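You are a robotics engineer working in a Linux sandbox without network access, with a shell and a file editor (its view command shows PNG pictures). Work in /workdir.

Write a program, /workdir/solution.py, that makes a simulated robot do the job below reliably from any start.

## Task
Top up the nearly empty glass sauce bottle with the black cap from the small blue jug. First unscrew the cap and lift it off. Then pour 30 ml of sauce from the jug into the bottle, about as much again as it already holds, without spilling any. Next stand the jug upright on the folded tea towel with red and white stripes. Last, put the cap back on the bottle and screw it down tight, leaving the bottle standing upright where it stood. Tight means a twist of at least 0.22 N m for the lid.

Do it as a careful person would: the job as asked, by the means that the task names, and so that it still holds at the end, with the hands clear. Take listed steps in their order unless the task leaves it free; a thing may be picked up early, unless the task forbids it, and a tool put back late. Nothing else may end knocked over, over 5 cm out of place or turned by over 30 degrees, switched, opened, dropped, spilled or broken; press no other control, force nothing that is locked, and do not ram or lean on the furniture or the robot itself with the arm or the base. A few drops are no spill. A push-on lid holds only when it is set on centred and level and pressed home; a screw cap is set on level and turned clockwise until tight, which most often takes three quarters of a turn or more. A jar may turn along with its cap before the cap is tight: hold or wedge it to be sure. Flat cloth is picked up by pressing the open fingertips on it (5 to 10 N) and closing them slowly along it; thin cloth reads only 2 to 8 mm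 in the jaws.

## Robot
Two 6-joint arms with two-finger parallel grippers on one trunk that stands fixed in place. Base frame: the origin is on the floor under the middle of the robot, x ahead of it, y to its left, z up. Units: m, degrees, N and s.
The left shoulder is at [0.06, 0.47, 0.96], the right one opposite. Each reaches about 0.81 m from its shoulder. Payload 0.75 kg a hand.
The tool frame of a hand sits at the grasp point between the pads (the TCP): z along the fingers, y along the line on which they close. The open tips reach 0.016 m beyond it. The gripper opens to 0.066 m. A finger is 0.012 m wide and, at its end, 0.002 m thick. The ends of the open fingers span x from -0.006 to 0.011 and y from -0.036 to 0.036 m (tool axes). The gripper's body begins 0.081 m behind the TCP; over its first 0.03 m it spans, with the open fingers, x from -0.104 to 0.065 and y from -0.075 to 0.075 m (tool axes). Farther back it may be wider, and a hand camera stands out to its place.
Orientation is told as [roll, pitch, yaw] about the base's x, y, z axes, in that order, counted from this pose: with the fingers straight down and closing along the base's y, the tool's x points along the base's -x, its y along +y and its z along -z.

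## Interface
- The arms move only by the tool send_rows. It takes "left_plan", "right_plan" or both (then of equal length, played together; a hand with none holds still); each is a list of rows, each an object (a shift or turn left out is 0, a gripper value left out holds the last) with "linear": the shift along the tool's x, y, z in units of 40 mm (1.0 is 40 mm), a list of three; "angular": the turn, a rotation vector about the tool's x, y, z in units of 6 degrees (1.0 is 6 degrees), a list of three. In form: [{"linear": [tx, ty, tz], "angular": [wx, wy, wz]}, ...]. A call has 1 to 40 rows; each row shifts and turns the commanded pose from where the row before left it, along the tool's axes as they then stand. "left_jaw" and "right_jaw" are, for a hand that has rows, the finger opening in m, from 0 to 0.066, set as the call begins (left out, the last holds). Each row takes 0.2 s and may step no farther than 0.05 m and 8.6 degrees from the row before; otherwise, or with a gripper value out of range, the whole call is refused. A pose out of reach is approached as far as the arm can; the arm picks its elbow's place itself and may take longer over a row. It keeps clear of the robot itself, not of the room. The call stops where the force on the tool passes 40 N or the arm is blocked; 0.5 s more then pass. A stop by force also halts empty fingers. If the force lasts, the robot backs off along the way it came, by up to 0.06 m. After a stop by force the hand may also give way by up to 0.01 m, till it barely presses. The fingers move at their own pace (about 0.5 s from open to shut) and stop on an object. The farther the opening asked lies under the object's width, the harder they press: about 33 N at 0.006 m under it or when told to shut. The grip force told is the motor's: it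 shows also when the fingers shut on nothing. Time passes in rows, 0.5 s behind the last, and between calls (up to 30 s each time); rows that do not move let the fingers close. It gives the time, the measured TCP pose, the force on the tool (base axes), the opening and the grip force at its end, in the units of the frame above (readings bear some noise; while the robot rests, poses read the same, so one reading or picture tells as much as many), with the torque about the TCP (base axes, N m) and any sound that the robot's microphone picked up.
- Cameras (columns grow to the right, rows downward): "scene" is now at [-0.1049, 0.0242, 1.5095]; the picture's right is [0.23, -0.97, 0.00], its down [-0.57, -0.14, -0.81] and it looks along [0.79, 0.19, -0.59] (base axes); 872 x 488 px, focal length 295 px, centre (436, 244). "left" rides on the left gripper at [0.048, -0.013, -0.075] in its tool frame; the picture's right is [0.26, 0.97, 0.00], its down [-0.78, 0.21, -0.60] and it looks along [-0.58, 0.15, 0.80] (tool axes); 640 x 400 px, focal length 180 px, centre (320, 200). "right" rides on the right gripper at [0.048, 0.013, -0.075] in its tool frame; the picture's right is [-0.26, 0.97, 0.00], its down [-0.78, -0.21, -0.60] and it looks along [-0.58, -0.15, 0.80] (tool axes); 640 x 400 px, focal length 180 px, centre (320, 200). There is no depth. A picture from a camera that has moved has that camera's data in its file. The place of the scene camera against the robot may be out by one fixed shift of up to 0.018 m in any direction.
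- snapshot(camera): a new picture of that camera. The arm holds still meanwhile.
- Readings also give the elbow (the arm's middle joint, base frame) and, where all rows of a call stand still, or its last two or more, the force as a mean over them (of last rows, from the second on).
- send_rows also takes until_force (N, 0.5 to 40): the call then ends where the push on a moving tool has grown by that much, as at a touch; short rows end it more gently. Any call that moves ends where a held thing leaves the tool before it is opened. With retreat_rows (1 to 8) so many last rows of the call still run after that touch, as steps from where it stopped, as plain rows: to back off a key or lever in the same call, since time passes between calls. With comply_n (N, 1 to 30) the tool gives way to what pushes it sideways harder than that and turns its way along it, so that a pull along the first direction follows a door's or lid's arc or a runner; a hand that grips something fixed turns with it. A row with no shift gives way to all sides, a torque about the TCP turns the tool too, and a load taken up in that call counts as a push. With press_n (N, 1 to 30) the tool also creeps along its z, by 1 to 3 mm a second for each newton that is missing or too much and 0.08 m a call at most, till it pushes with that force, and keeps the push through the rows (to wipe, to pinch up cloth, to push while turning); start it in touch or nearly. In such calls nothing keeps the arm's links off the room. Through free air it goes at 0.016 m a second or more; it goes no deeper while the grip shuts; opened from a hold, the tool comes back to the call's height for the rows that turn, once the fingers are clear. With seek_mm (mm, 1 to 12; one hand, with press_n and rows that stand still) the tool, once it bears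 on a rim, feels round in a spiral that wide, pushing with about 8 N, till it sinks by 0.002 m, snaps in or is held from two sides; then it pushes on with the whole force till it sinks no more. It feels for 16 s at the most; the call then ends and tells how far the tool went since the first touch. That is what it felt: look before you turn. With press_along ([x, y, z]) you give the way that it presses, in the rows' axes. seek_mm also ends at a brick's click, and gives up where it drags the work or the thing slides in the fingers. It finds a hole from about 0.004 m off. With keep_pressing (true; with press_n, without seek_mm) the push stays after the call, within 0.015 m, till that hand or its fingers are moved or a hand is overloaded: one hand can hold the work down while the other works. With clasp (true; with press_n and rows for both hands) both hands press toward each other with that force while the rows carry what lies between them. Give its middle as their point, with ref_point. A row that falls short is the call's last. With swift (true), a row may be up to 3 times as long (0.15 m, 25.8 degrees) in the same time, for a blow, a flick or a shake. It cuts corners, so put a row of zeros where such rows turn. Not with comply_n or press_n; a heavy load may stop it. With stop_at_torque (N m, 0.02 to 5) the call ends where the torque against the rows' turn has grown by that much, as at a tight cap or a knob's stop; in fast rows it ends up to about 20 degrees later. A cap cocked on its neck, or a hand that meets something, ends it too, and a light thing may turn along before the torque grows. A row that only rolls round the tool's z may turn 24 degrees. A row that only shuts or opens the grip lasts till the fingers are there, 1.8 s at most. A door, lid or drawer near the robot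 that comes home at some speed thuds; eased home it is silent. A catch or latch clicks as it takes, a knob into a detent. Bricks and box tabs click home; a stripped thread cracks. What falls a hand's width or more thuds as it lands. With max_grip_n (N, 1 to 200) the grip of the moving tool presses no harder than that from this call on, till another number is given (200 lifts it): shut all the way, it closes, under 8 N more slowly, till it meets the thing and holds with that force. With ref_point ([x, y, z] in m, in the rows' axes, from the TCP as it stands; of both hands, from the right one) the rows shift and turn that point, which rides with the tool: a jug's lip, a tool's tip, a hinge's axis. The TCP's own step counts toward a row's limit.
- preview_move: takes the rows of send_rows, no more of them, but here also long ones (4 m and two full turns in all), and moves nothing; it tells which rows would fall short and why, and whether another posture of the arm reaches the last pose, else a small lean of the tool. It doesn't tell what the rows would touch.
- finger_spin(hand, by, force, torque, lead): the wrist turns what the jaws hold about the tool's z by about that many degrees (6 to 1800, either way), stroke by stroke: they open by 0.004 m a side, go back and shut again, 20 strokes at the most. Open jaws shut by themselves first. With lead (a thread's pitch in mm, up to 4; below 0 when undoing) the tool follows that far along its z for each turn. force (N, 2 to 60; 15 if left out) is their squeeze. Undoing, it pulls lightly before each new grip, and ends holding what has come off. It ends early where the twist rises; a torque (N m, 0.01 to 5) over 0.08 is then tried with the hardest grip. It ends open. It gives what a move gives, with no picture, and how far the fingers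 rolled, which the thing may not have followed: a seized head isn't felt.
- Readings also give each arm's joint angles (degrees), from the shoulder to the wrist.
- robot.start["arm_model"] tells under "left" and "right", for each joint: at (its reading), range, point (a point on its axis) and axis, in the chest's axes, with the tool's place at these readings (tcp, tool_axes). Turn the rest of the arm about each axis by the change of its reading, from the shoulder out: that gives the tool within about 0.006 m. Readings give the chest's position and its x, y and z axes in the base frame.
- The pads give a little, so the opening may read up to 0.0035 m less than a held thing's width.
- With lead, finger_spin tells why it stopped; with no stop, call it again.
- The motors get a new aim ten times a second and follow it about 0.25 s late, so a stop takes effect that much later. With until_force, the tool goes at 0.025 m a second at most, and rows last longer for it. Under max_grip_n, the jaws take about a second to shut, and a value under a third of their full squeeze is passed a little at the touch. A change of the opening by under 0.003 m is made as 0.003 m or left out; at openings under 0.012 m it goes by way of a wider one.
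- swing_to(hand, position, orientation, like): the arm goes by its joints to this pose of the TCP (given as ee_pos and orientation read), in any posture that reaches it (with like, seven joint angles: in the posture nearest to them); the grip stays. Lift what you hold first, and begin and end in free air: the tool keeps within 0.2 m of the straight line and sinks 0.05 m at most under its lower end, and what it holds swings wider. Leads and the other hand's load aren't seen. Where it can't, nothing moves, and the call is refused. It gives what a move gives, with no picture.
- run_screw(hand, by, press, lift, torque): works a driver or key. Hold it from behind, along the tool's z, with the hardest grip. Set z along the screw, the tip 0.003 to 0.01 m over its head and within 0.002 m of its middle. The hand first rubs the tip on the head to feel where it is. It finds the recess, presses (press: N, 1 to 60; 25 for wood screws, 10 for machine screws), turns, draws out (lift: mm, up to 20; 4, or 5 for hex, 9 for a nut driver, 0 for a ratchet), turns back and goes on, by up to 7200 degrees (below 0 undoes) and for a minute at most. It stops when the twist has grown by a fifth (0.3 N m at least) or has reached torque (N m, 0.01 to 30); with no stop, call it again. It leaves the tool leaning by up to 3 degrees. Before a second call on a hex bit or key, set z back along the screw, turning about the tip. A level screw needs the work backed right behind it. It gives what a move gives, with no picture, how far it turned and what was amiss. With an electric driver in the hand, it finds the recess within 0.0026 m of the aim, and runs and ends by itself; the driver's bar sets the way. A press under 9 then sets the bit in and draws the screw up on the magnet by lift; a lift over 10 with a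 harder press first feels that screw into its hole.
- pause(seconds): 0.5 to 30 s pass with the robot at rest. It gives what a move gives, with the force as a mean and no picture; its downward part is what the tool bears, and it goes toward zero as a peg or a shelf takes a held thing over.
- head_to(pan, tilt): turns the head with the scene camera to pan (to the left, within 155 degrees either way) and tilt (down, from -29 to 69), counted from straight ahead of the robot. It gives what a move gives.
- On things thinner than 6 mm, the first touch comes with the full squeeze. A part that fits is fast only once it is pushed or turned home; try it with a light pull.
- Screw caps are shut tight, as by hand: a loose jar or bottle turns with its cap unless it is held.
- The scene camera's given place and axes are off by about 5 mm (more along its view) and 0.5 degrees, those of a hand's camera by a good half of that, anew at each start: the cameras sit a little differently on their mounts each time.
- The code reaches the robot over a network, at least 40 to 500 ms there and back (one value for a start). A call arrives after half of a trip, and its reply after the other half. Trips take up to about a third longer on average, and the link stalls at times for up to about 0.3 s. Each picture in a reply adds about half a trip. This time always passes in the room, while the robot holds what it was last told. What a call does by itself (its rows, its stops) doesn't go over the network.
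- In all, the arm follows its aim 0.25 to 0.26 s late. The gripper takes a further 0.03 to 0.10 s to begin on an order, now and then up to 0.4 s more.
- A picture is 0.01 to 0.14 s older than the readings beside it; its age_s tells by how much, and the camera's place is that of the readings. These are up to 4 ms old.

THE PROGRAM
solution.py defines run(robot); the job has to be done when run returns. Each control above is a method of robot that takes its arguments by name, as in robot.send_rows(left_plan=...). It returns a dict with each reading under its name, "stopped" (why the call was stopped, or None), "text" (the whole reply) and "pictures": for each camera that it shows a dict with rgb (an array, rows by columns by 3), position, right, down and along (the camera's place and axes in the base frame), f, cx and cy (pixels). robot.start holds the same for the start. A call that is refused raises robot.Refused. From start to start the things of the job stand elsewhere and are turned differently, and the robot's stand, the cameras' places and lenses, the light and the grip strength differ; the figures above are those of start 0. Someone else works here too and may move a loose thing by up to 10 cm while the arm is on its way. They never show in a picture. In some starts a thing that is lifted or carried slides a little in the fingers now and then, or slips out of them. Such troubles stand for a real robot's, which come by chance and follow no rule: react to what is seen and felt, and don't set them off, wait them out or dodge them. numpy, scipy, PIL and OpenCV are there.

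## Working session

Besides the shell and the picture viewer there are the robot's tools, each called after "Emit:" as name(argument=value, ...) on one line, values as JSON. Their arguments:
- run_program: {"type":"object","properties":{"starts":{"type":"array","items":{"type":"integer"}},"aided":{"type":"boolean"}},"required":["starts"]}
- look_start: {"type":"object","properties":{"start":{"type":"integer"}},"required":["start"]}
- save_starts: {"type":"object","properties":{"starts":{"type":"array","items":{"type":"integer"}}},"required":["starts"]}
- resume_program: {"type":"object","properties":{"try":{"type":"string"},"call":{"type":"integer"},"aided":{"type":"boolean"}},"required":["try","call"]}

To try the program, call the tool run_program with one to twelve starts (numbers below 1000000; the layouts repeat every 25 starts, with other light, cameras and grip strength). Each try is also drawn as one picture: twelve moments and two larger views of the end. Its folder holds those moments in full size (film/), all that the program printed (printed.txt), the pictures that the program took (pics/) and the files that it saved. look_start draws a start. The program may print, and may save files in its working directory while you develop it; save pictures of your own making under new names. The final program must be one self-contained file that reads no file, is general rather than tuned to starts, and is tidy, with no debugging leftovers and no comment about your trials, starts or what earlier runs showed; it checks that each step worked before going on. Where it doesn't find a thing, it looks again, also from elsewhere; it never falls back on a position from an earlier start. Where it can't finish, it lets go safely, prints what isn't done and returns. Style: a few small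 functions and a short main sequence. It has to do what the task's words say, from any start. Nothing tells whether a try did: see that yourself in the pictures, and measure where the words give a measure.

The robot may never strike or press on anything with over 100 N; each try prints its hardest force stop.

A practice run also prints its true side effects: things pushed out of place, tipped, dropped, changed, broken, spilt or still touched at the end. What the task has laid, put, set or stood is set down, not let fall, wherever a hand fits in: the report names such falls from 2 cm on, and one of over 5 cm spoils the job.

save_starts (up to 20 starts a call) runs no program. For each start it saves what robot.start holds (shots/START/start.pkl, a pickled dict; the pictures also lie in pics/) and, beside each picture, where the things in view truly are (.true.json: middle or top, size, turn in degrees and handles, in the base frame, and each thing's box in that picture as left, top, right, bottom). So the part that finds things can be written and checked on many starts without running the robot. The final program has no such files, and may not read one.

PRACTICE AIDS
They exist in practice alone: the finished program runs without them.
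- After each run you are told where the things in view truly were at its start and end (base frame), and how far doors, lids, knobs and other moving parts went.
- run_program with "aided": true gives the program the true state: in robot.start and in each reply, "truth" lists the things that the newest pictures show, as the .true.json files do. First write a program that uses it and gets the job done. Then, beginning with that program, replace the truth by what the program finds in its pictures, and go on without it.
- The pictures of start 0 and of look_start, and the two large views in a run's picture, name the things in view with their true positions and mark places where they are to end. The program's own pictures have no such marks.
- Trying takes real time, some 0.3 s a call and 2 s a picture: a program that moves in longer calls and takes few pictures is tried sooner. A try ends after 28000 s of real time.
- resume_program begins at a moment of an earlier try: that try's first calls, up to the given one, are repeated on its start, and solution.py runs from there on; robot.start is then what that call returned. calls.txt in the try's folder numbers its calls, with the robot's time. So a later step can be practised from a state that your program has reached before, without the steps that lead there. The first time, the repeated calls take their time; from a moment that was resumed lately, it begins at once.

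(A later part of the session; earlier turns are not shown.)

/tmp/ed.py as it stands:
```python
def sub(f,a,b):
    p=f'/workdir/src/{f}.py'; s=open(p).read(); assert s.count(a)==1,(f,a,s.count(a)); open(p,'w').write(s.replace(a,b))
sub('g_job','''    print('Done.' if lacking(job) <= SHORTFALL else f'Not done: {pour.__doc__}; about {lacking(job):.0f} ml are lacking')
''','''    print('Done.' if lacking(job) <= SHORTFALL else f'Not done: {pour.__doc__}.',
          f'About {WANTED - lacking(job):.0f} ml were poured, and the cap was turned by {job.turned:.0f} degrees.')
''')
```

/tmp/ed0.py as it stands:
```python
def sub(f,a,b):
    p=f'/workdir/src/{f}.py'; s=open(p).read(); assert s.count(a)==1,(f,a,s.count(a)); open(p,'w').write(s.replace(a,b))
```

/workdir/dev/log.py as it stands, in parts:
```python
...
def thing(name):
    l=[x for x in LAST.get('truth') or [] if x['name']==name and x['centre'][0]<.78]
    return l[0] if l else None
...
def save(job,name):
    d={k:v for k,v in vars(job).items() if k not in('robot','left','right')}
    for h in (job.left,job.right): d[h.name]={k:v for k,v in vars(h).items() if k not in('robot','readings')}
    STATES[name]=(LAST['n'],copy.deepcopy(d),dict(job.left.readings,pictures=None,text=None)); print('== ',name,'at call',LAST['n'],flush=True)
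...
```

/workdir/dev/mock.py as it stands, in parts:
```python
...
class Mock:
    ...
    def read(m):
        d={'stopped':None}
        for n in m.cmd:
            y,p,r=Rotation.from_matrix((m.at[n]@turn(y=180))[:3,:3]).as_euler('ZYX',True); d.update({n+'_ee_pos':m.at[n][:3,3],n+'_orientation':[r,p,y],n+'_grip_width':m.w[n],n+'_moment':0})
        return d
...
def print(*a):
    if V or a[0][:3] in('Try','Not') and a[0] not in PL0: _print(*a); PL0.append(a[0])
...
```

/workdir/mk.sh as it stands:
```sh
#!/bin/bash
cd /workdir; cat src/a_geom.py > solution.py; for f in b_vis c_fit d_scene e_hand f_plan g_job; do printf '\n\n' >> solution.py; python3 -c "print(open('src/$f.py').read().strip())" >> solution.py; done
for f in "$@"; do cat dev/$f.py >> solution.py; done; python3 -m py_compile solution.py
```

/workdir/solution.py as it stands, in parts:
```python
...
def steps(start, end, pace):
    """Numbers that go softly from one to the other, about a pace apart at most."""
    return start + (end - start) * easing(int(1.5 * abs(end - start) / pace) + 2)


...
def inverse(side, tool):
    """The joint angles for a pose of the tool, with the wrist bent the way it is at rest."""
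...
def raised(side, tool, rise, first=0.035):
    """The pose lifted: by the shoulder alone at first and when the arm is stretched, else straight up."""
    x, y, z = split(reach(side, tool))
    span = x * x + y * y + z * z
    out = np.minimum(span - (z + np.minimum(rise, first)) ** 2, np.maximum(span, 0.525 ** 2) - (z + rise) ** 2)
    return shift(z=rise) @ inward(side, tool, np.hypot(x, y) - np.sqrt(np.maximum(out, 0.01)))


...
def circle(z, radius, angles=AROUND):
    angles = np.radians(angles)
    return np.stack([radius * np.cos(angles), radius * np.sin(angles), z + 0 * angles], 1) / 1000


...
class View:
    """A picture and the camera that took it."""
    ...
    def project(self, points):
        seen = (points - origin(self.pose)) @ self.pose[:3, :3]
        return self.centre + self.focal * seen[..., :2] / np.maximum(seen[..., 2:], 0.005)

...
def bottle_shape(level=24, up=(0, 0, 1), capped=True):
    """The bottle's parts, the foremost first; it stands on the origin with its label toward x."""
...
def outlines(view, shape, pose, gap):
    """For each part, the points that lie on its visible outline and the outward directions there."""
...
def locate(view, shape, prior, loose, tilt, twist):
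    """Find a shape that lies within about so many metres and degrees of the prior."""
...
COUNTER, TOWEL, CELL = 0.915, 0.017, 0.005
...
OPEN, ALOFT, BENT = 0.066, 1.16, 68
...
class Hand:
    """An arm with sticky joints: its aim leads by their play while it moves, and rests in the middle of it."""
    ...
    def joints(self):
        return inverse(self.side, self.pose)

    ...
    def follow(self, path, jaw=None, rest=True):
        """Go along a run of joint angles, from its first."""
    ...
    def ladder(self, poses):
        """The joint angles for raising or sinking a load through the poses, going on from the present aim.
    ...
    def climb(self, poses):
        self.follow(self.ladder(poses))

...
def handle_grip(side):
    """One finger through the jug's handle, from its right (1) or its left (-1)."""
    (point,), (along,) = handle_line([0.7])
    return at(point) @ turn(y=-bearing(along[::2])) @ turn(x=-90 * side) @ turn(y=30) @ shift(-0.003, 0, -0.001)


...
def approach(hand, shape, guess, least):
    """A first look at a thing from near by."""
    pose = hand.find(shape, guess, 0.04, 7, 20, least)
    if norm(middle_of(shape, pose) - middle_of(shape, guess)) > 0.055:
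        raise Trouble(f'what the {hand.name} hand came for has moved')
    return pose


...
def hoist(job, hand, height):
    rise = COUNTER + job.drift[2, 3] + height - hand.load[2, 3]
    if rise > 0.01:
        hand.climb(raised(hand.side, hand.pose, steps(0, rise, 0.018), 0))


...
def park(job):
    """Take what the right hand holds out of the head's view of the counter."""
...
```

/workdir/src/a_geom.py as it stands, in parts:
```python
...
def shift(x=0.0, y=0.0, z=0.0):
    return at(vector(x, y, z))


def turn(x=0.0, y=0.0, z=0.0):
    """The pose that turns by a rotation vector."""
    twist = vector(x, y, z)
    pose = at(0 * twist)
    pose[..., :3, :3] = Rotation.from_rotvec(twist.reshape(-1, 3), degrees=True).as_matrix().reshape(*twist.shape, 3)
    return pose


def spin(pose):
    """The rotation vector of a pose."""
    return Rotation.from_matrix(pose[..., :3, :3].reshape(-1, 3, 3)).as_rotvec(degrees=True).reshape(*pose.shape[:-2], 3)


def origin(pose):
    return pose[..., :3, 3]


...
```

```bash
cd /workdir; ls runs/037_start421/pics | tr '\n' ' '; echo; sed -n '75,158p' runs/037_start421/calls.txt | cut -c1-160
```

```text
000_left.json 000_left.png 000_right.json 000_right.png 000_scene.json 000_scene.png 001_scene.json 001_scene.png 005_left.json 005_left.png 009_left.json 009_left.png 015_left.json 015_left.png 022_right.json 022_right.png 024_right.json 024_right.png 034_right.json 034_right.png 037_scene.json 037_scene.png 041_left.json 041_left.png 045_left.json 045_left.png 047_left.json 047_left.png 054_left.json 054_left.png 076_scene.json 076_scene.png 084_right.json 084_right.png 085_left.json 085_left.png 086_left.json 086_left.png 090_left.json 090_left.png 092_left.json 092_left.png 099_left.json 099_left.png 108_right.json 108_right.png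 109_scene.json 109_scene.png 127_scene.json 127_scene.png 128_scene.json 128_scene.png 131_right.json 131_right.png 134_right.json 134_right.png 137_right.json 137_right.png 141_right.json 141_right.png 149_scene.json 149_scene.png 171_scene.json 171_scene.png 
75 208.7 s send_rows
76 208.8 s snapshot
77 217.6 s send_rows
78 220.3 s send_rows
79 223.3 s send_rows
80 230.9 s send_rows
81 233.9 s send_rows
82 239.7 s send_rows
83 239.8 s snapshot
84 241.9 s snapshot
85 253.9 s send_rows
86 258.3 s send_rows
87 259.1 s send_rows
88 259.9 s send_rows
89 260.8 s send_rows
90 261.6 s send_rows
91 262.4 s send_rows
92 263.2 s send_rows
93 264.0 s send_rows
94 264.8 s send_rows
95 266.2 s send_rows
96 267.9 s send_rows
97 270.9 s send_rows
98 273.9 s send_rows
99 280.7 s send_rows
100 280.8 s snapshot
101 289.1 s snapshot
102 299.8 s send_rows
103 302.0 s send_rows
104 302.1 s snapshot
105 307.9 s send_rows
106 308.0 s snapshot
107 311.0 s send_rows
108 312.6 s send_rows
109 312.7 s snapshot
110 316.0 s send_rows
111 317.6 s send_rows
112 321.1 s send_rows
113 321.1 s snapshot
114 324.4 s send_rows
115 326.3 s send_rows
116 328.3 s send_rows
117 330.5 s send_rows
118 332.7 s send_rows
119 337.9 s send_rows
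120 338.0 s snapshot
121 341.3 s send_rows
122 344.8 s send_rows
123 350.2 s send_rows
124 354.5 s send_rows
125 355.3 s send_rows
126 356.1 s send_rows
127 356.9 s send_rows
128 357.7 s send_rows
129 358.5 s send_rows
130 359.3 s send_rows
131 360.1 s send_rows
132 360.9 s send_rows
133 361.7 s send_rows
134 362.5 s send_rows
135 363.9 s send_rows
136 365.6 s send_rows
137 368.6 s send_rows
138 371.8 s send_rows
139 379.6 s send_rows
140 379.7 s snapshot
141 388.7 s send_rows
142 391.1 s send_rows
143 395.5 s send_rows
144 396.3 s send_rows
145 397.1 s send_rows
146 398.0 s send_rows
147 398.8 s send_rows
148 399.6 s send_rows
149 400.4 s send_rows
150 401.2 s send_rows
151 402.0 s send_rows
152 402.8 s send_rows
153 403.6 s send_rows
154 405.1 s send_rows
155 406.7 s send_rows
156 409.7 s send_rows
157 412.8 s send_rows
158 419.4 s send_rows
```

View /workdir/runs/037_start421/film.png

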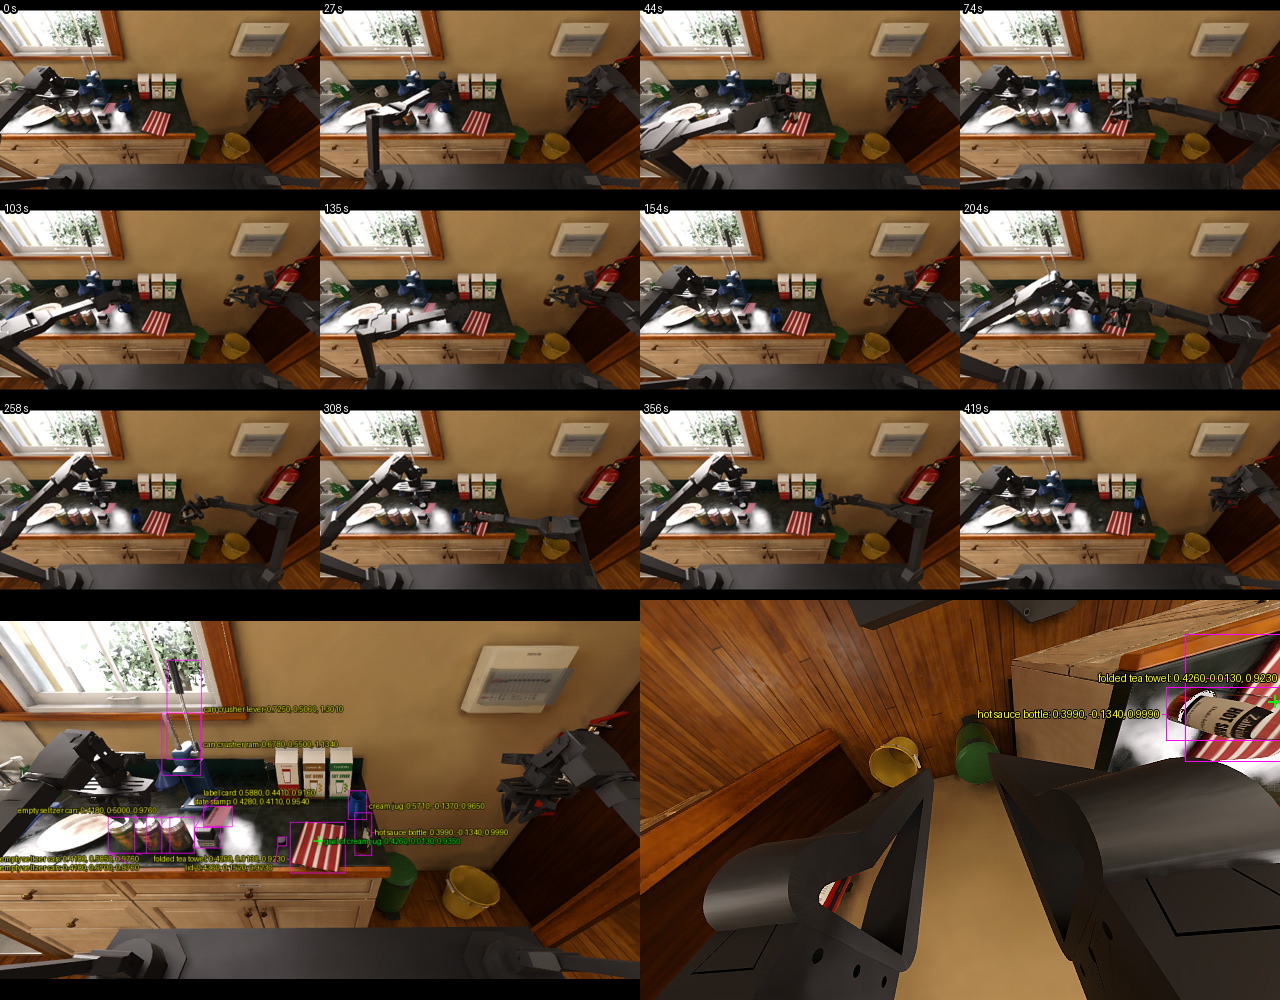

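```bash
cd /workdir; export OMP_NUM_THREADS=1 OPENBLAS_NUM_THREADS=1; python3 - <<'E'
from PIL import Image
d='/workdir/runs/037_start416/pics/'; e='/workdir/runs/037_start421/pics/'
im=Image.new('RGB',(1920,800))
for k,f in enumerate([d+'240_right.png',d+'242_right.png',d+'253_right.png',d+'286_right.png',e+'137_right.png',e+'141_right.png']): im.paste(Image.open(f),(640*(k%3),400*(k//3)))
im.save('/tmp/a.png')
E
cat mock.sh; for s in "[0,0,0]" "[-10,15,0]"; do SOFT=$s timeout 100 python3 dev/mock.py "[21]" | cut -c1-400; done; sed -n '/^def locate/,/^def search/p' src/c_fit.py; grep -n "def outlook" -A8 src/f_plan.py; grep -n "def plan_body_pick" -A12 src/f_plan.py
```

```text
export OMP_NUM_THREADS=1 OPENBLAS_NUM_THREADS=1; cd /workdir; R=${1:-"range(25)"}; (python3 dev/mock.py "list($R)[::2]" > /tmp/m0 2>&1 & python3 dev/mock.py "list($R)[1::2]" > /tmp/m1 2>&1; wait); cat /tmp/m0 /tmp/m1 | grep -v '^ *$' | sed -E 's/calls [0-9]+ clock [0-9]+//; s/(trickle|fetch_[a-z_]*)\///g'
== 21 calls 203 clock 651 28s off 4 yaw 19 takebot=0.37 movejug=0.24 jug[0.42 0.16]h0.165 takehan=0.36 takehan=0.37 standbot=0.38 pourpou=0.39[120,105,0,5] pourpou=0.40[120,105,0,5]
  F
    lift_bottle:bottle-jug=11(fetch_by_neck/hoist/climb7) pour:R-towel=11(fetch_jug/grasp/take/move82) pour:rfing-towel=12(fetch_jug/grasp/take/move82) pour:jug-towel=3(fetch_jug/lift_off/climb84)
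Trying to unscrew the cap and lift it off: the cap is still on.
Trying to put the cap back on and screw it tight: the cap is not tight.
== 21 calls 435 clock 1207 42s off 12 yaw 18 takebot=0.37 movejug=0.24 jug[0.42 0.16]h0.165 takehan=0.36 takehan=0.38 standbot=0.38 pourpou=0.39[120,105,0,5] pourpou=0.40[120,105,0,5]
  F
    lift_bottle:bottle-jug=7(fetch_by_neck/hoist/climb13) pour:R-counter=15(fetch_jug/grasp/take/move206) pour:rfing-counter=13(fetch_jug/grasp/take/move206) pour:R-towel=2(fetch_jug/grasp/take/move209) pour:rfing-towel=2(fetch_jug/grasp/take/move206) pour:jug-towel=5(fetch_jug/lift_off/climb211) pour:jug-bottle=3(fill/dose/tip265)
def locate(view, shape, prior, loose, tilt, twist):
    """Find a shape that lies within about so many metres and degrees of the prior."""
    spread, rng, found = [loose] * 3 + [tilt, tilt, max(tilt, twist)], np.random.default_rng(0), [(prior, 0)]
    for scale in (1, 0.4, 0.25)[:2 + (loose > 0.015)]:
        guesses, count = [], int(12 + scale * min(4000 * loose + 10 * tilt + twist, 280))
        for (a, b, c, d), (pose, _) in zip(rng.uniform(-scale, scale, (count, 4)), cycle(found[:3])):
            middle = middle_of(shape, pose)
            sight = middle - origin(view.pose)
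            guesses.append(nudge(pose @ turn(z=twist * a), sight / norm(sight) * loose * b, vector(c, d, 0) * tilt, middle))
        guesses = sweep(view, shape, guesses, int(np.clip(1.3 * scale * loose * view.focal / norm(sight), 6, 90)))
        found += [fit([view], shape, guess, prior, spread) for guess in guesses[:3 + count // 25]]
        found.sort(key=lambda entry: -entry[1])
    return found[0]


def straighten(view, shape, pose):
    """Fit a bottle anew with its faint neck swung to either side, as its body alone hardly tells how it leans."""
    foot, axis = apply(pose, np.array([0, 0, 0.04])), pose[:3, 2]
    sight = np.cross(axis, np.cross(foot - origin(view.pose), axis))
    guesses = [nudge(pose, 0, sight / norm(sight) * angle, foot) for angle in np.linspace(-6, 6, 9)]
    return best(fit([view], shape, guess, guess, [0.01] * 3 + [4, 4, 15]) for guess in guesses)[0]


def find_eye(view, tool, opening):
    """Where a hand's camera truly sits, from where its own fingers appear."""
    counts = np.maximum(5, norm(FINGER_EDGES[:, 3:] - FINGER_EDGES[:, :3], axis=1) / 0.0025).astype(int)
    ends = np.repeat(FINGER_EDGES + np.tile([0, (opening - 0.066) / 2, 0], 2), counts, 0)
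    shares = np.hstack([(np.arange(count) + 0.5) / count for count in counts])[:, None]
    points, ahead = (np.vstack([line, line * [1, -1, 1]]) for line in (
        ends[:, :3] + (shares + extra) * (ends[:, 3:] - ends[:, :3]) for extra in (0, 0.01)))
    along = view.project(apply(tool, ahead)) - view.project(apply(tool, points))
    normals = along[:, ::-1] * [1, -1] / norm(along, axis=1)[:, None]
    offsets = np.array(list(product(np.arange(-0.01, 0.0101, 0.001), repeat=3)))
    layers = octant(normals)
    score = sum(sample(view.slopes[k], view.project(apply(tool, points[layers == k]) + offsets[:, None])).sum(1) for k in set(layers))
    moved, eye = at(offsets[score.argmax()]), origin(view.pose)
    for width in (5, 3, 2, 2):
        seen = apply(moved @ tool, points)
        gaps, clarity = nearest_edges(view, view.project(seen), normals, width)
        drift = np.r_[apply(moved, eye) - eye, spin(moved)]
        step = settle(edge_rates(view, seen, normals, eye), gaps, clarity, drift, [0.02] * 3 + [1.0] * 3, width)
        moved = nudge(moved, step[:3], step[3:], eye)
    return inv(moved) @ view.pose


def register(view, first):
    """Give a picture the camera and the tone of an earlier one, told from the bottle's foot; gives how they still differ."""
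    points = np.vstack([circle(z, np.interp(z, [84, 134], [27, 15]), AROUND[::2]) for z in range(56, 156, 2)])
    pixels = first.project(points)
    old, slide = sample(first.soft, pixels[None]), (view.project(points) - pixels).mean(0)
    for step in (1, 0.25):
        slides = slide + step * np.array(list(product(range(-4, 5), repeat=2)))
        new = sample(view.soft, pixels + slides[:, None])
        gains = np.median((old + 1) / (new + 1), 1, keepdims=True)
        misses = norm((new + 1) * gains - old - 1, axis=2)
        k = misses.mean(1).argmin()
        slide = slides[k]
    view.pose, view.centre, view.soft = first.pose, first.centre + slide, (view.soft + 1) * gains[k] - 1
    return np.median(misses[k])


def gauge(view, first, label, start, noise):
    """Up to which level the bottle's far wall, seen past the label, has changed since the sauce stood at the start."""
    levels, facing, sights = np.arange(start - 2.5, 70, 0.25), bearing(origin(first.pose)), np.linspace(-60, 60, 41)
    arc = facing + 180 + sights[np.abs(wrap(facing - label - sights)) > 82]
    if len(arc) < 8:
        raise Trouble('the label hides the sauce')
    wall = np.array([circle(level + 2.5, 21.5, arc) for level in levels])
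    new = sample(view.soft, view.project(wall))
    old = np.array([sample(first.soft, first.project(wall) + slide) for slide in product((-0.5, 0, 0.5), repeat=2)])
    change = norm(new - np.clip(new, old.min(0), old.max(0)), axis=2)
    rough = levels[np.cumsum(ramp(change / noise, 1.5, 3).mean(1) - 0.4).argmax()]
    fall = gaussian_filter1d(norm(new - old[4], axis=2).mean(1), 2, order=1, mode='nearest')
    return max(levels[np.argmin(fall * (np.abs(levels - rough + 1) < 2.6))], start)
54:def outlook(side, tool):
55-    """The pose from which a hand first looks at what it is to take."""
56-    straight = bearing(origin(tool) - root(side))
57-    heading = straight + np.clip(wrap(bearing(tool[..., :3, 2]) - straight), -30, 30)
58-    return shift(*split(origin(tool))[:2], COUNTER + 0.09) @ pointing(heading, 40) @ shift(z=-0.17)
59-
60-
61-def lookouts(eye, side, azimuth, flip, dip):
62-    """A low and a high pose of the left tool against the bottle's foot, to see bottle and jug past the cap."""
168:def plan_body_pick(survey, bottle):
169-    def margins(heading):
170-        return taking(survey, RIGHT, upright(bottle), body_grip(heading), BOTTLE_GIRTH)
171-
172-    return plan('take the open bottle', margins, range(0, 131, 10))[0]
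173-
174-
175-def plan_handle(survey, jug, elbow=46):
176-    def margins(side):
177-        return taking(survey, RIGHT, jug, handle_grip(side), JUG_GIRTH, elbow=elbow)
178-
179-    return plan("take the jug's handle", margins, SIDES)[0]
180-
```

View /tmp/a.png

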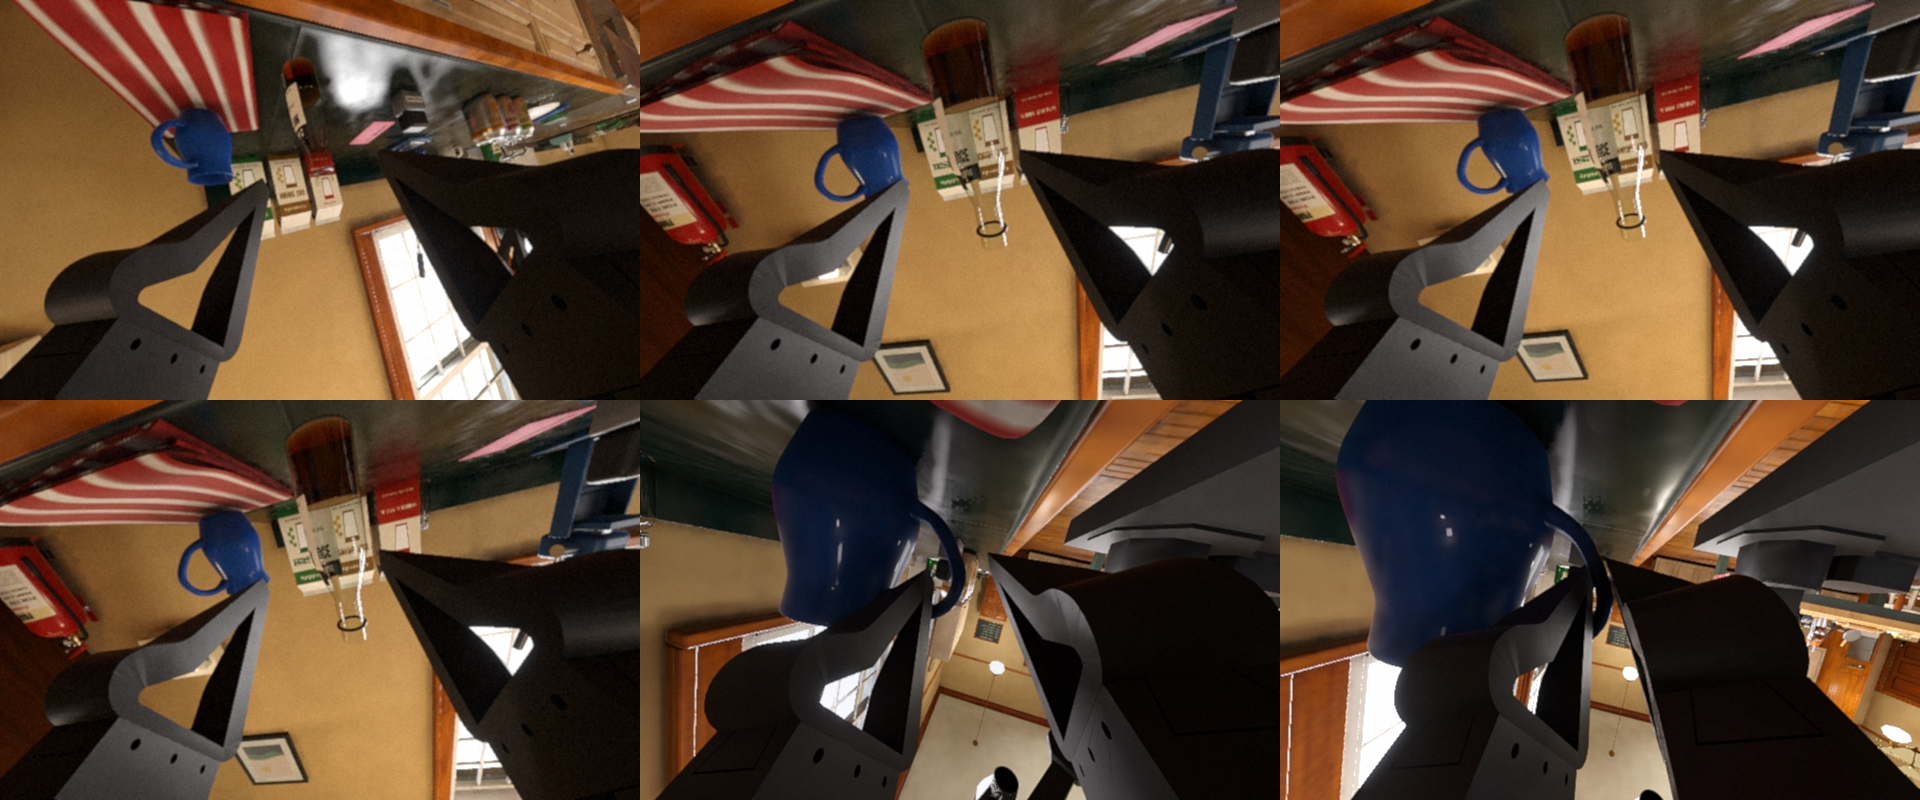

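```bash
cd /workdir; export OMP_NUM_THREADS=1 OPENBLAS_NUM_THREADS=1; cat > dev/h3.py <<'E'
import sys,json; from PIL import Image
exec(open('/workdir/solution.py').read())
np.set_printoptions(suppress=True,linewidth=200,precision=3)
def load(f):
    d=json.load(open(f[:-4]+'.json')); d['rgb']=np.array(Image.open(f).convert('RGB')); return d
d='/workdir/runs/037_start416/pics/'
for lv in (44,):
  shape=bottle_shape(lv,capped=False); T=shift(.345,.046,.915)@turn(z=21-90)
  v=View(load(d+'240_right.png')); T,q=locate(v,shape,T,.04,7,20); print(240,q,origin(T),spin(T))
  for n in (242,253,286):
    v=View(load(d+f'{n}_right.png')); v.clear[362:]=0
    P,q=locate(v,shape,T,.015,4,15); print(lv,n,round(q,3),origin(P-T)*1000,spin(P@inv(T)),'cam',origin(v.pose))
    if n==242:
        im=v.rgb.astype(np.uint8).copy()
        for _,pts,_ in outlines(v,shape,P,3):
            for u in v.project(pts): cv2.circle(im,(int(u[0]),int(u[1])),0,(0,255,0),-1)
        Image.fromarray(im[:270,220:440]).resize((660,810)).save('/tmp/a.png')
        print([(l,round(locate(v,bottle_shape(l,capped=False),P,.004,2,5)[1],3)) for l in (38,41,44,47,50,53,56)])
E
python3 dev/h3.py; sed -n '/^def taking/,/^def plan_bottle/p' src/f_plan.py | head -60; sed -n '/^def steady/,/^def [a-z]/p;/^def folded/,/^def [a-z]/p;/^def raised/,/^def [a-z]/p' src/a_geom.py src/f_plan.py
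```

```text
240 0.2554733583151072 [0.364 0.035 0.921] [ -0.17   -1.749 -68.739]
44 242 0.195 [-9.188 10.617 11.099] [ 0.756 -1.064  2.087] cam [0.199 0.047 0.986]
[(38, np.float64(0.196)), (41, np.float64(0.198)), (44, np.float64(0.202)), (47, np.float64(0.189)), (50, np.float64(0.193)), (53, np.float64(0.191)), (56, np.float64(0.191))]
44 253 0.192 [-13.053  10.351  10.072] [ 0.643 -0.492  1.097] cam [0.193 0.046 0.985]
44 286 0.176 [-7.611 11.    11.596] [0.377 0.064 3.682] cam [0.194 0.045 0.985]
def taking(survey, side, thing, grip, body, rise=0.22, elbow=46):
    """The margins for a hand to come up to a thing and lift it, and for the right hand to carry it aside."""
    tool = thing @ grip
    yield 4 * ease(side, tool)
    yield (inverse(side, tool)[..., ELBOW] + 4 - elbow) / 15
    yield 0.03 + survey.gap(coming(side, tool) + [0, 0, 0.012]) / 0.05
    yield 0.1 + survey.gap(rising(side, thing, grip, body)) / 0.035
    yield ease(side, tool @ shift(z=-0.085), tool, raised(side, tool, rise), *[parked(grip)] * (side == RIGHT))


def joint(*margins):
    """One margin for several, a little under the least of them."""
    return sum(np.maximum(margin, 1e-4) ** -3 for margin in margins) ** (-1 / 3) - 1e-3


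def rate(margins, *choices):
    """The joint margin for each combination of the choices; the first of the margins sorts out the hopeless."""
    table = np.ones([len(choice) for choice in choices])
    for count in (1, None):
        hopeful = np.argwhere(table > 0)
        for first in range(0, len(hopeful), 500):
            picks = tuple(hopeful[first:first + 500].T)
            table[picks] = joint(*islice(margins(*(np.asarray(choice)[k] for choice, k in zip(choices, picks))), count))
    return table


def shortlist(what, table, *choices, count=None):
    """The combinations that leave room, the roomiest first, and their margins."""
    order = np.argsort(-table, None)[:(table > 0).sum()][:count]
    if not len(order):
        raise Trouble('no room to ' + what)
    return [np.asarray(choice)[k] for choice, k in zip(choices, np.unravel_index(order, table.shape))] + [table.ravel()[order]]


def choose(what, table, *choices):
    return [options[0] for options in shortlist(what, table, *choices)[:-1]]


def plan(what, margins, *choices):
    return choose(what, rate(margins, *choices), *choices)


def spots(survey, least):
    """Poses that lie so deep inside the bare counter, and those inside the towel."""
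    places, ground, cloth = (layer[:100:4, :180:4] for layer in (GRID, survey.ground, survey.cloth))
    return at(places[ground > least]), at(places[cloth > least] + [0, 0, TOWEL])


def footing(depth, spot):
    return (depth[cells(origin(spot))] - 0.029) / 0.035


def plan_bottle_pick(survey, bottle):
def steady(side, tool, joints):
    """The tool, turned as it is, with its wrist where these joint angles have it."""
    return at(reach(side, forward(side, joints)) - reach(side, tool)) @ tool


def inward(side, tool, way):
def raised(side, tool, rise, first=0.035):
    """The pose lifted: by the shoulder alone at first and when the arm is stretched, else straight up."""
    x, y, z = split(reach(side, tool))
    span = x * x + y * y + z * z
    out = np.minimum(span - (z + np.minimum(rise, first)) ** 2, np.maximum(span, 0.525 ** 2) - (z + rise) ** 2)
    return shift(z=rise) @ inward(side, tool, np.hypot(x, y) - np.sqrt(np.maximum(out, 0.01)))


def folded(side, tool, elbow):
def folded(side, tool, elbow):
    """The pose drawn toward the shoulder till the elbow is bent so far."""
    nearer = inward(side, tool, np.arange(0, 0.2, 0.005))
    return nearer[np.argmax(inverse(side, nearer)[:, ELBOW] > elbow)]
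# ---------------------------------------------------------------- grips and plans

LIP, WAIST, MOUTH = np.array([0.0385, 0, 0.1]), 0.075, 0.168
APPROACH = (20, 0.052, 0.012), (30, 0.007, 0.008)
STATION, ASIDE, WAITING = shift(0.3, 0.06, 1.05), shift(0.36, -0.36, 1.14), shift(0.27, 0.27, 1.21) @ turn(y=180)
TILTED, STEEP = (shift(0.3, 0.04, 1.05) @ turn(z=120) @ turn(y=angle) @ turn(z=-120) for angle in (30, 35))
HAND = np.vstack([box((-26, 27), range(-75, 76, 30), (-81, -111)), box((40, 62), (-25, 25), (-72, -92)),
                  box((-110, -65), (-21, 21), (-88, -135)), box((-35, 35), (-35, 35), (-150, -195, -240)),
                  box((-20, 20), (-50, 50), [-45])])
ARM = box((-30, 30), (-30, 30), (-50, -100, -150, -200))
BOTTLE_GIRTH, JUG_GIRTH = circle(25, 24, AROUND[::6]), np.vstack([circle(30, 37, AROUND[::6]), box([-55, -72], [0], [40, 80])])
YAWS, SIDES, HEADINGS, AZIMUTHS = np.arange(-180, 180, 15), np.array([1, -1]), np.arange(20, 121, 10), np.arange(30, 211, 15)
ASIDES, FLIPS, DIPS = np.arange(60, 121, 15), np.array([0, 1]), np.array([5, 25, 38])


def neck_grip(heading, dip):
```

View /tmp/a.png

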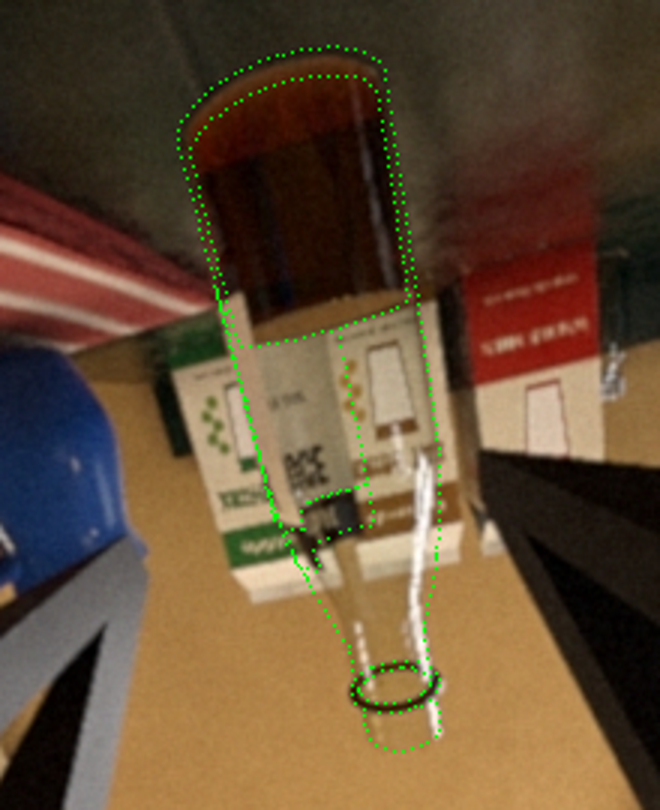

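```bash
cd /workdir; export OMP_NUM_THREADS=1 OPENBLAS_NUM_THREADS=1; cat > dev/h4.py <<'E'
import sys,json; from PIL import Image
exec(open('/workdir/solution.py').read())
np.set_printoptions(suppress=True,linewidth=200,precision=2)
def cam(f):
    d=json.load(open(f)); T=np.eye(4); T[:3,0],T[:3,1],T[:3,2],T[:3,3]=d['right'],d['down'],d['along'],d['position']; return T
for run,side,n,home in(('421',-1,'141_right',0),('418',1,None,0)):
    d=f'/workdir/runs/037_start{run}/pics/'; name='right' if side<0 else 'left'
    H=shift(.3004,.47*side,1.158)@turn(y=180); eye=inv(H)@cam(d+f'000_{name}.json')
    import glob
    for f in sorted(glob.glob(d+f'*_{name}.json'))[1:12]:
        T=cam(f)@inv(eye); print(run,f[-14:],origin(T)*1000,inverse(side,T).round())
    if n:
        T=cam(d+n+'.json')@inv(eye); P=raised(side,T,steps(0,.185,.018),0); print(inverse(side,P).round(1))
E
python3 dev/h4.py; sed -n '45,85p' runs/037_start418/calls.txt | tr '\n' ';'
```

```text
421 022_right.json [ 301.12  -55.14 1156.99] [ 43.  -5. 106.  81.  46. -93.]
421 024_right.json [ 300.08  -15.09 1169.43] [ 48.  -1.  98.  76.  41. -88.]
421 034_right.json [ 300.75   43.14 1148.96] [ 53.   8.  91.  77.  36. -87.]
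421 084_right.json [ 281.1    73.93 1115.81] [ 63.  15.  74.  22.  42. -48.]
421 108_right.json [ 359.55 -362.23 1224.93] [-13. -35. 119.  74.  65. -80.]
421 131_right.json [ 335.37   32.24 1113.11] [ 56.  13.  76.  24.  45. -33.]
421 134_right.json [356.87 129.29 993.21] [ 59.  33.  76.  61.  17. -97.]
421 137_right.json [367.16 156.82 983.57] [ 60.  39.  66.  51.  19. -84.]
421 141_right.json [370.11 171.66 980.03] [ 59.  44.  56.  42.  27. -74.]
[[ 59.3  44.2  56.   41.4  27.3 -74. ]
 [ 59.3  43.7  56.   40.7  27.7 -73.3]
 [ 59.3  42.9  56.   39.8  28.3 -72.2]
 [ 59.3  41.8  56.   38.5  29.1 -70.8]
 [ 59.3  40.5  56.   37.1  30.2 -69.1]
 [ 59.3  38.9  56.   35.5  31.4 -67.3]
 [ 59.3  37.2  56.   34.   32.8 -65.5]
 [ 59.3  35.4  56.   32.5  34.4 -63.7]
 [ 59.3  33.5  56.   31.1  36.  -61.9]
 [ 59.3  31.6  56.   29.8  37.6 -60.4]
 [ 59.3  29.8  56.   28.7  39.2 -58.9]
 [ 59.3  28.1  56.   27.7  40.6 -57.7]
 [ 59.3  26.7  56.   26.9  42.  -56.7]
 [ 59.3  25.4  56.   26.3  43.1 -55.9]
 [ 59.3  24.5  56.   25.9  43.9 -55.3]
 [ 59.3  23.9  56.   25.7  44.4 -54.9]
 [ 59.3  23.8  56.   25.6  44.6 -54.8]]
418 /005_left.json [ 396.31   35.73 1116.88] [ 57.   8.  83. -21.  42.  27.]
418 /009_left.json [ 491.79  -16.23 1089.13] [ 51.  24.  70. -23.  26.  27.]
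418 /018_left.json [ 514.98  -38.98 1086.15] [ 51.  33.  54. -16.  35.  19.]
418 /046_left.json [ 428.32   96.36 1119.12] [ 59.  10.  79. -43.  61.  63.]
418 /050_left.json [ 520.17   78.6  1067.45] [ 53.  30.  60. -48.  64.  71.]
418 /052_left.json [ 545.58   80.09 1044.8 ] [ 51.  33.  60. -49.  59.  72.]
418 /059_left.json [ 579.47   86.26 1012.2 ] [ 48.  41.  51. -45.  61.  66.]
418 /096_left.json [ 248.25  149.43 1307.78] [  60.    0.   43.   -1.  105. -161.]
418 /097_left.json [ 248.18  149.51 1307.88] [  60.    0.   43.   -1.  105. -161.]
418 /101_left.json [ 259.77  135.5  1247.19] [  58.   -4.   62.    1.   93. -161.]
418 /103_left.json [ 264.11  123.04 1222.48] [  59.   -4.   68.    1.   87. -161.]
45 131.4 s send_rows;46 135.8 s send_rows;47 138.9 s send_rows;48 142.9 s send_rows;49 146.8 s send_rows;50 150.6 s send_rows;51 151.3 s send_rows;52 152.2 s send_rows;53 153.0 s send_rows;54 153.8 s send_rows;55 154.5 s send_rows;56 155.3 s send_rows;57 156.0 s send_rows;58 156.8 s send_rows;59 157.5 s send_rows;60 158.3 s send_rows;61 159.0 s send_rows;62 160.4 s send_rows;63 161.9 s send_rows;64 164.7 s send_rows;65 167.4 s send_rows;66 173.0 s send_rows;67 173.0 s snapshot;68 185.8 s send_rows;69 187.5 s send_rows;70 193.3 s send_rows;71 196.3 s send_rows;72 197.9 s send_rows;73 197.9 s snapshot;74 199.8 s snapshot;75 203.8 s snapshot;76 209.4 s send_rows;77 211.0 s send_rows;78 211.0 s snapshot;79 214.3 s send_rows;80 214.3 s snapshot;81 217.7 s send_rows;82 219.2 s send_rows;83 220.8 s send_rows;84 220.8 s snapshot;85 230.3 s send_rows;
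```

```bash
cd /workdir; export OMP_NUM_THREADS=1 OPENBLAS_NUM_THREADS=1; cp -r src src_037; cat /tmp/ed0.py - > /tmp/ed.py <<'E'
sub('e_hand','self.gape, self.held, self.cover = OPEN, None, []','self.gape, self.held, self.cover, self.failures = OPEN, None, [], 0')
sub('e_hand','''    def climb(self, poses):
        self.follow(self.ladder(poses))
''','''    def climb(self, poses):
        """Raise or sink a load, more slowly if the step has failed before."""
        path, parts = self.ladder(poses), 1 + min(self.failures, 3)
        self.follow(np.vstack([path[0], *(np.linspace(*step, parts + 1)[1:] for step in zip(path, path[1:]))]))
''')
sub('g_job','''    """Home in on a thing that is in view and shut on it; grip gives the tool's pose for a pose of the thing."""
    pose = approach(hand, shape, guess, least)
''','''    """Home in on a thing that is in view and shut on it; grip gives the tool's pose for a pose of the thing.

    Glass shows faintly before a busy background, so after a failure the closer looks may be less plain than the first.
    """
    pose, least = approach(hand, shape, guess, least), max(least - 0.03 * hand.failures, 0.16)
''')
sub('g_job','''    for _ in range(5):
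        try:
            step(job)
''','''    for failures in range(7):
        job.left.failures = job.right.failures = failures
        try:
            step(job)
''')
E
python3 /tmp/ed.py; ./mk.sh; cp solution.py sol_final.py; diff sol_037.py sol_final.py | grep -c '^[<>]'
cat > dev/lifttest.py <<'E'

def find_eye(view,tool,opening): return tool
def View(p): return None
def run(robot):
    readings=dict(robot.start); robot.start.setdefault('pictures',{}); robot.start['pictures']=dict(left=None,right=None)
    right=Hand(robot,'right',readings); job=SimpleNamespace(robot=robot,right=right,drift=np.eye(4))
    right.held=min((inv(handle_grip(s)) for s in (1,-1)),key=lambda h:norm(origin(right.pose@h)[:2]-[.42,.16]))
    print('begin',right.joints.round(1),origin(right.load).round(3),readings['right_ft_force'])
    for failures in range(1,7):
        right.failures=failures
        try:
            if right.load[2,3]<COUNTER+.18: hoist(job,right,.22); print('hoisted',failures,right.joints.round(1),origin(right.load).round(3),readings['right_ft_force'])
            park(job); print('parked',failures,readings['right_grip_width']); break
        except Trouble as t: print(failures,str(t)[:70],right.joints.round(1),origin(right.load).round(3),readings['right_ft_force'])
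    raise RuntimeError('partial test only')
E
./mk.sh lifttest; python3 - <<'E'
import pickle,numpy as np
g={}; exec(open('/workdir/solution.py').read(),g)
class R:
    start=pickle.load(open('/workdir/shots/21/start.pkl','rb'))
    def send_rows(s,**k): return {'stopped':None}
R.start.update(right_ee_pos=[.37,.17,.98],right_orientation=[0,-76,70])
try: g['run'](R())
except RuntimeError as e: print(e)
E
```

```text
16
begin [  62.    41.3   71.8  138.8   11.9 -141.3] [0.412 0.177 0.904] [0.4, -0.7, -0.4]
hoisted 1 [  62.    41.3   71.8  138.8   11.9 -141.3] [0.412 0.177 0.904] [0.4, -0.7, -0.4]
parked 1 0.0661
partial test only
```

Emit:
resume_program(try="037_start421", call=114, aided=true)

```text
start 421: the program crashed; ended at 378 s after 9 calls; force stops 4, the hardest at 40 N; side effects: bottle was pushed out of place; cream jug is still touched; picture: runs/038_start421/film.png
truly, at the start (base frame, m): hot sauce bottle middle [0.659, 0.287, 0.999], turned 18.0 degrees; cream jug middle [0.533, 0.287, 0.965], turned 149.0 degrees; folded tea towel middle [0.426, 0.033, 0.923], turned -108.0 degrees; lid middle [0.659, 0.287, 1.078], turned 18.0 degrees; empty seltzer can middle [0.418, 0.5, 0.976], turned -90.0 degrees; empty seltzer can middle [0.418, 0.585, 0.976], turned -90.0 degrees; date stamp middle [0.428, 0.411, 0.954], turned -90.0 degrees; empty seltzer can middle [0.418, 0.67, 0.976], turned -90.0 degrees; label card middle [0.588, 0.441, 0.916], turned 0.0 degrees; can crusher ram middle [0.678, 0.55, 1.134], slid to -0.0 (shut 0.0, open 0.126); can crusher lever middle [0.725, 0.506, 1.301], turned to -0.0 degrees (shut 0.0, open 115.0)
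truly, at the end (base frame, m): hot sauce bottle middle [0.399, -0.134, 0.999], turned 9.0 degrees; cream jug middle [0.336, -0.363, 1.189], turned 147.0 degrees; folded tea towel middle [0.423, 0.018, 0.923], turned -104.0 degrees; lid middle [0.271, 0.268, 1.202], turned -148.0 degrees; date stamp middle [0.428, 0.411, 0.954], turned -90.0 degrees; empty seltzer can middle [0.418, 0.5, 0.976], turned -90.0 degrees; empty seltzer can middle [0.418, 0.585, 0.976], turned -90.0 degrees
truly, parts that move: can crusher ram slides from 0 (shut) to 126 (open) mm: -0 at the start, -0 to -0 on the way, -0 at the end; can crusher lever turns from 0 (shut) to 115 (open) degrees: -0 at the start, -0 to -0 on the way, -0 at the end; returns cupboard drawer slides from 0 (shut) to 420 (open) mm: 0 at the start, 0 to 0 on the way, 0 at the end
begin [ 59.5  44.   55.4  37.6  29.2 -70.4] [0.431 0.167 0.921] [1.9, 3.4, 1.7]
1 the right hand was stopped: stopped in row 13 (right hand): the force  [ 59.5  42.6  55.6  32.9  32.8 -64.8] [0.425 0.155 0.923] [-2.1, -3.4, 1.1]
2 the right hand was stopped: stopped in row 20 (right hand): the force  [ 59.5  41.3  55.5  28.9  37.4 -60.3] [0.417 0.142 0.924] [-2.0, -3.9, 0.1]
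3 the right hand was stopped: stopped in row 24 (right hand): the force  [ 59.5  40.2  55.3  26.5  41.4 -57.2] [0.41  0.131 0.927] [-1.8, -2.8, -0.3]
hoisted 4 [ 59.3  16.3  54.3  19.1  65.9 -44.3] [0.351 0.027 1.131] [-3.3, -7.0, -14.0]
parked 4 0.0079
Traceback (most recent call last):
  File "solution.py", line 1758, in run
    raise RuntimeError('partial test only')
RuntimeError: partial test only
```

```bash
cd /workdir; cp sol_final.py solution.py
```

```text
(no output)
```

```bash
cd /workdir; cmp solution.py sol_final.py && python3 -m py_compile solution.py && echo final-in-place; grep -c "partial test\|truth" solution.py; diff sol_037.py solution.py; export OMP_NUM_THREADS=1 OPENBLAS_NUM_THREADS=1; timeout 45 python3 dev/mock.py "[16]" -v | grep "^Done\|^Not\|^Try\|^==" | cut -c1-120
```

```text
final-in-place
0
651c651
<         self.gape, self.held, self.cover = OPEN, None, []
---
>         self.gape, self.held, self.cover, self.failures = OPEN, None, [], 0
752c752,754
<         self.follow(self.ladder(poses))
---
>         """Raise or sink a load, more slowly if the step has failed before."""
>         path, parts = self.ladder(poses), 1 + min(self.failures, 3)
>         self.follow(np.vstack([path[0], *(np.linspace(*step, parts + 1)[1:] for step in zip(path, path[1:]))]))
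1188,1189c1190,1194
<     """Home in on a thing that is in view and shut on it; grip gives the tool's pose for a pose of the thing."""
<     pose = approach(hand, shape, guess, least)
---
>     """Home in on a thing that is in view and shut on it; grip gives the tool's pose for a pose of the thing.
> 
>     Glass shows faintly before a busy background, so after a failure the closer looks may be less plain than the first.
>     """
>     pose, least = approach(hand, shape, guess, least), max(least - 0.03 * hand.failures, 0.16)
1706c1711,1712
<     for _ in range(5):
---
>     for failures in range(7):
>         job.left.failures = job.right.failures = failures
Done. About 30 ml were poured, and the cap was turned by 302 degrees.
== 16 calls 200 clock 663 39s off 2 yaw 0 takebot=0.41 movejug=0.19 jug[0.36 0.1 ]h0.165 standbot=0.28 pourpou=0.64[105,
```

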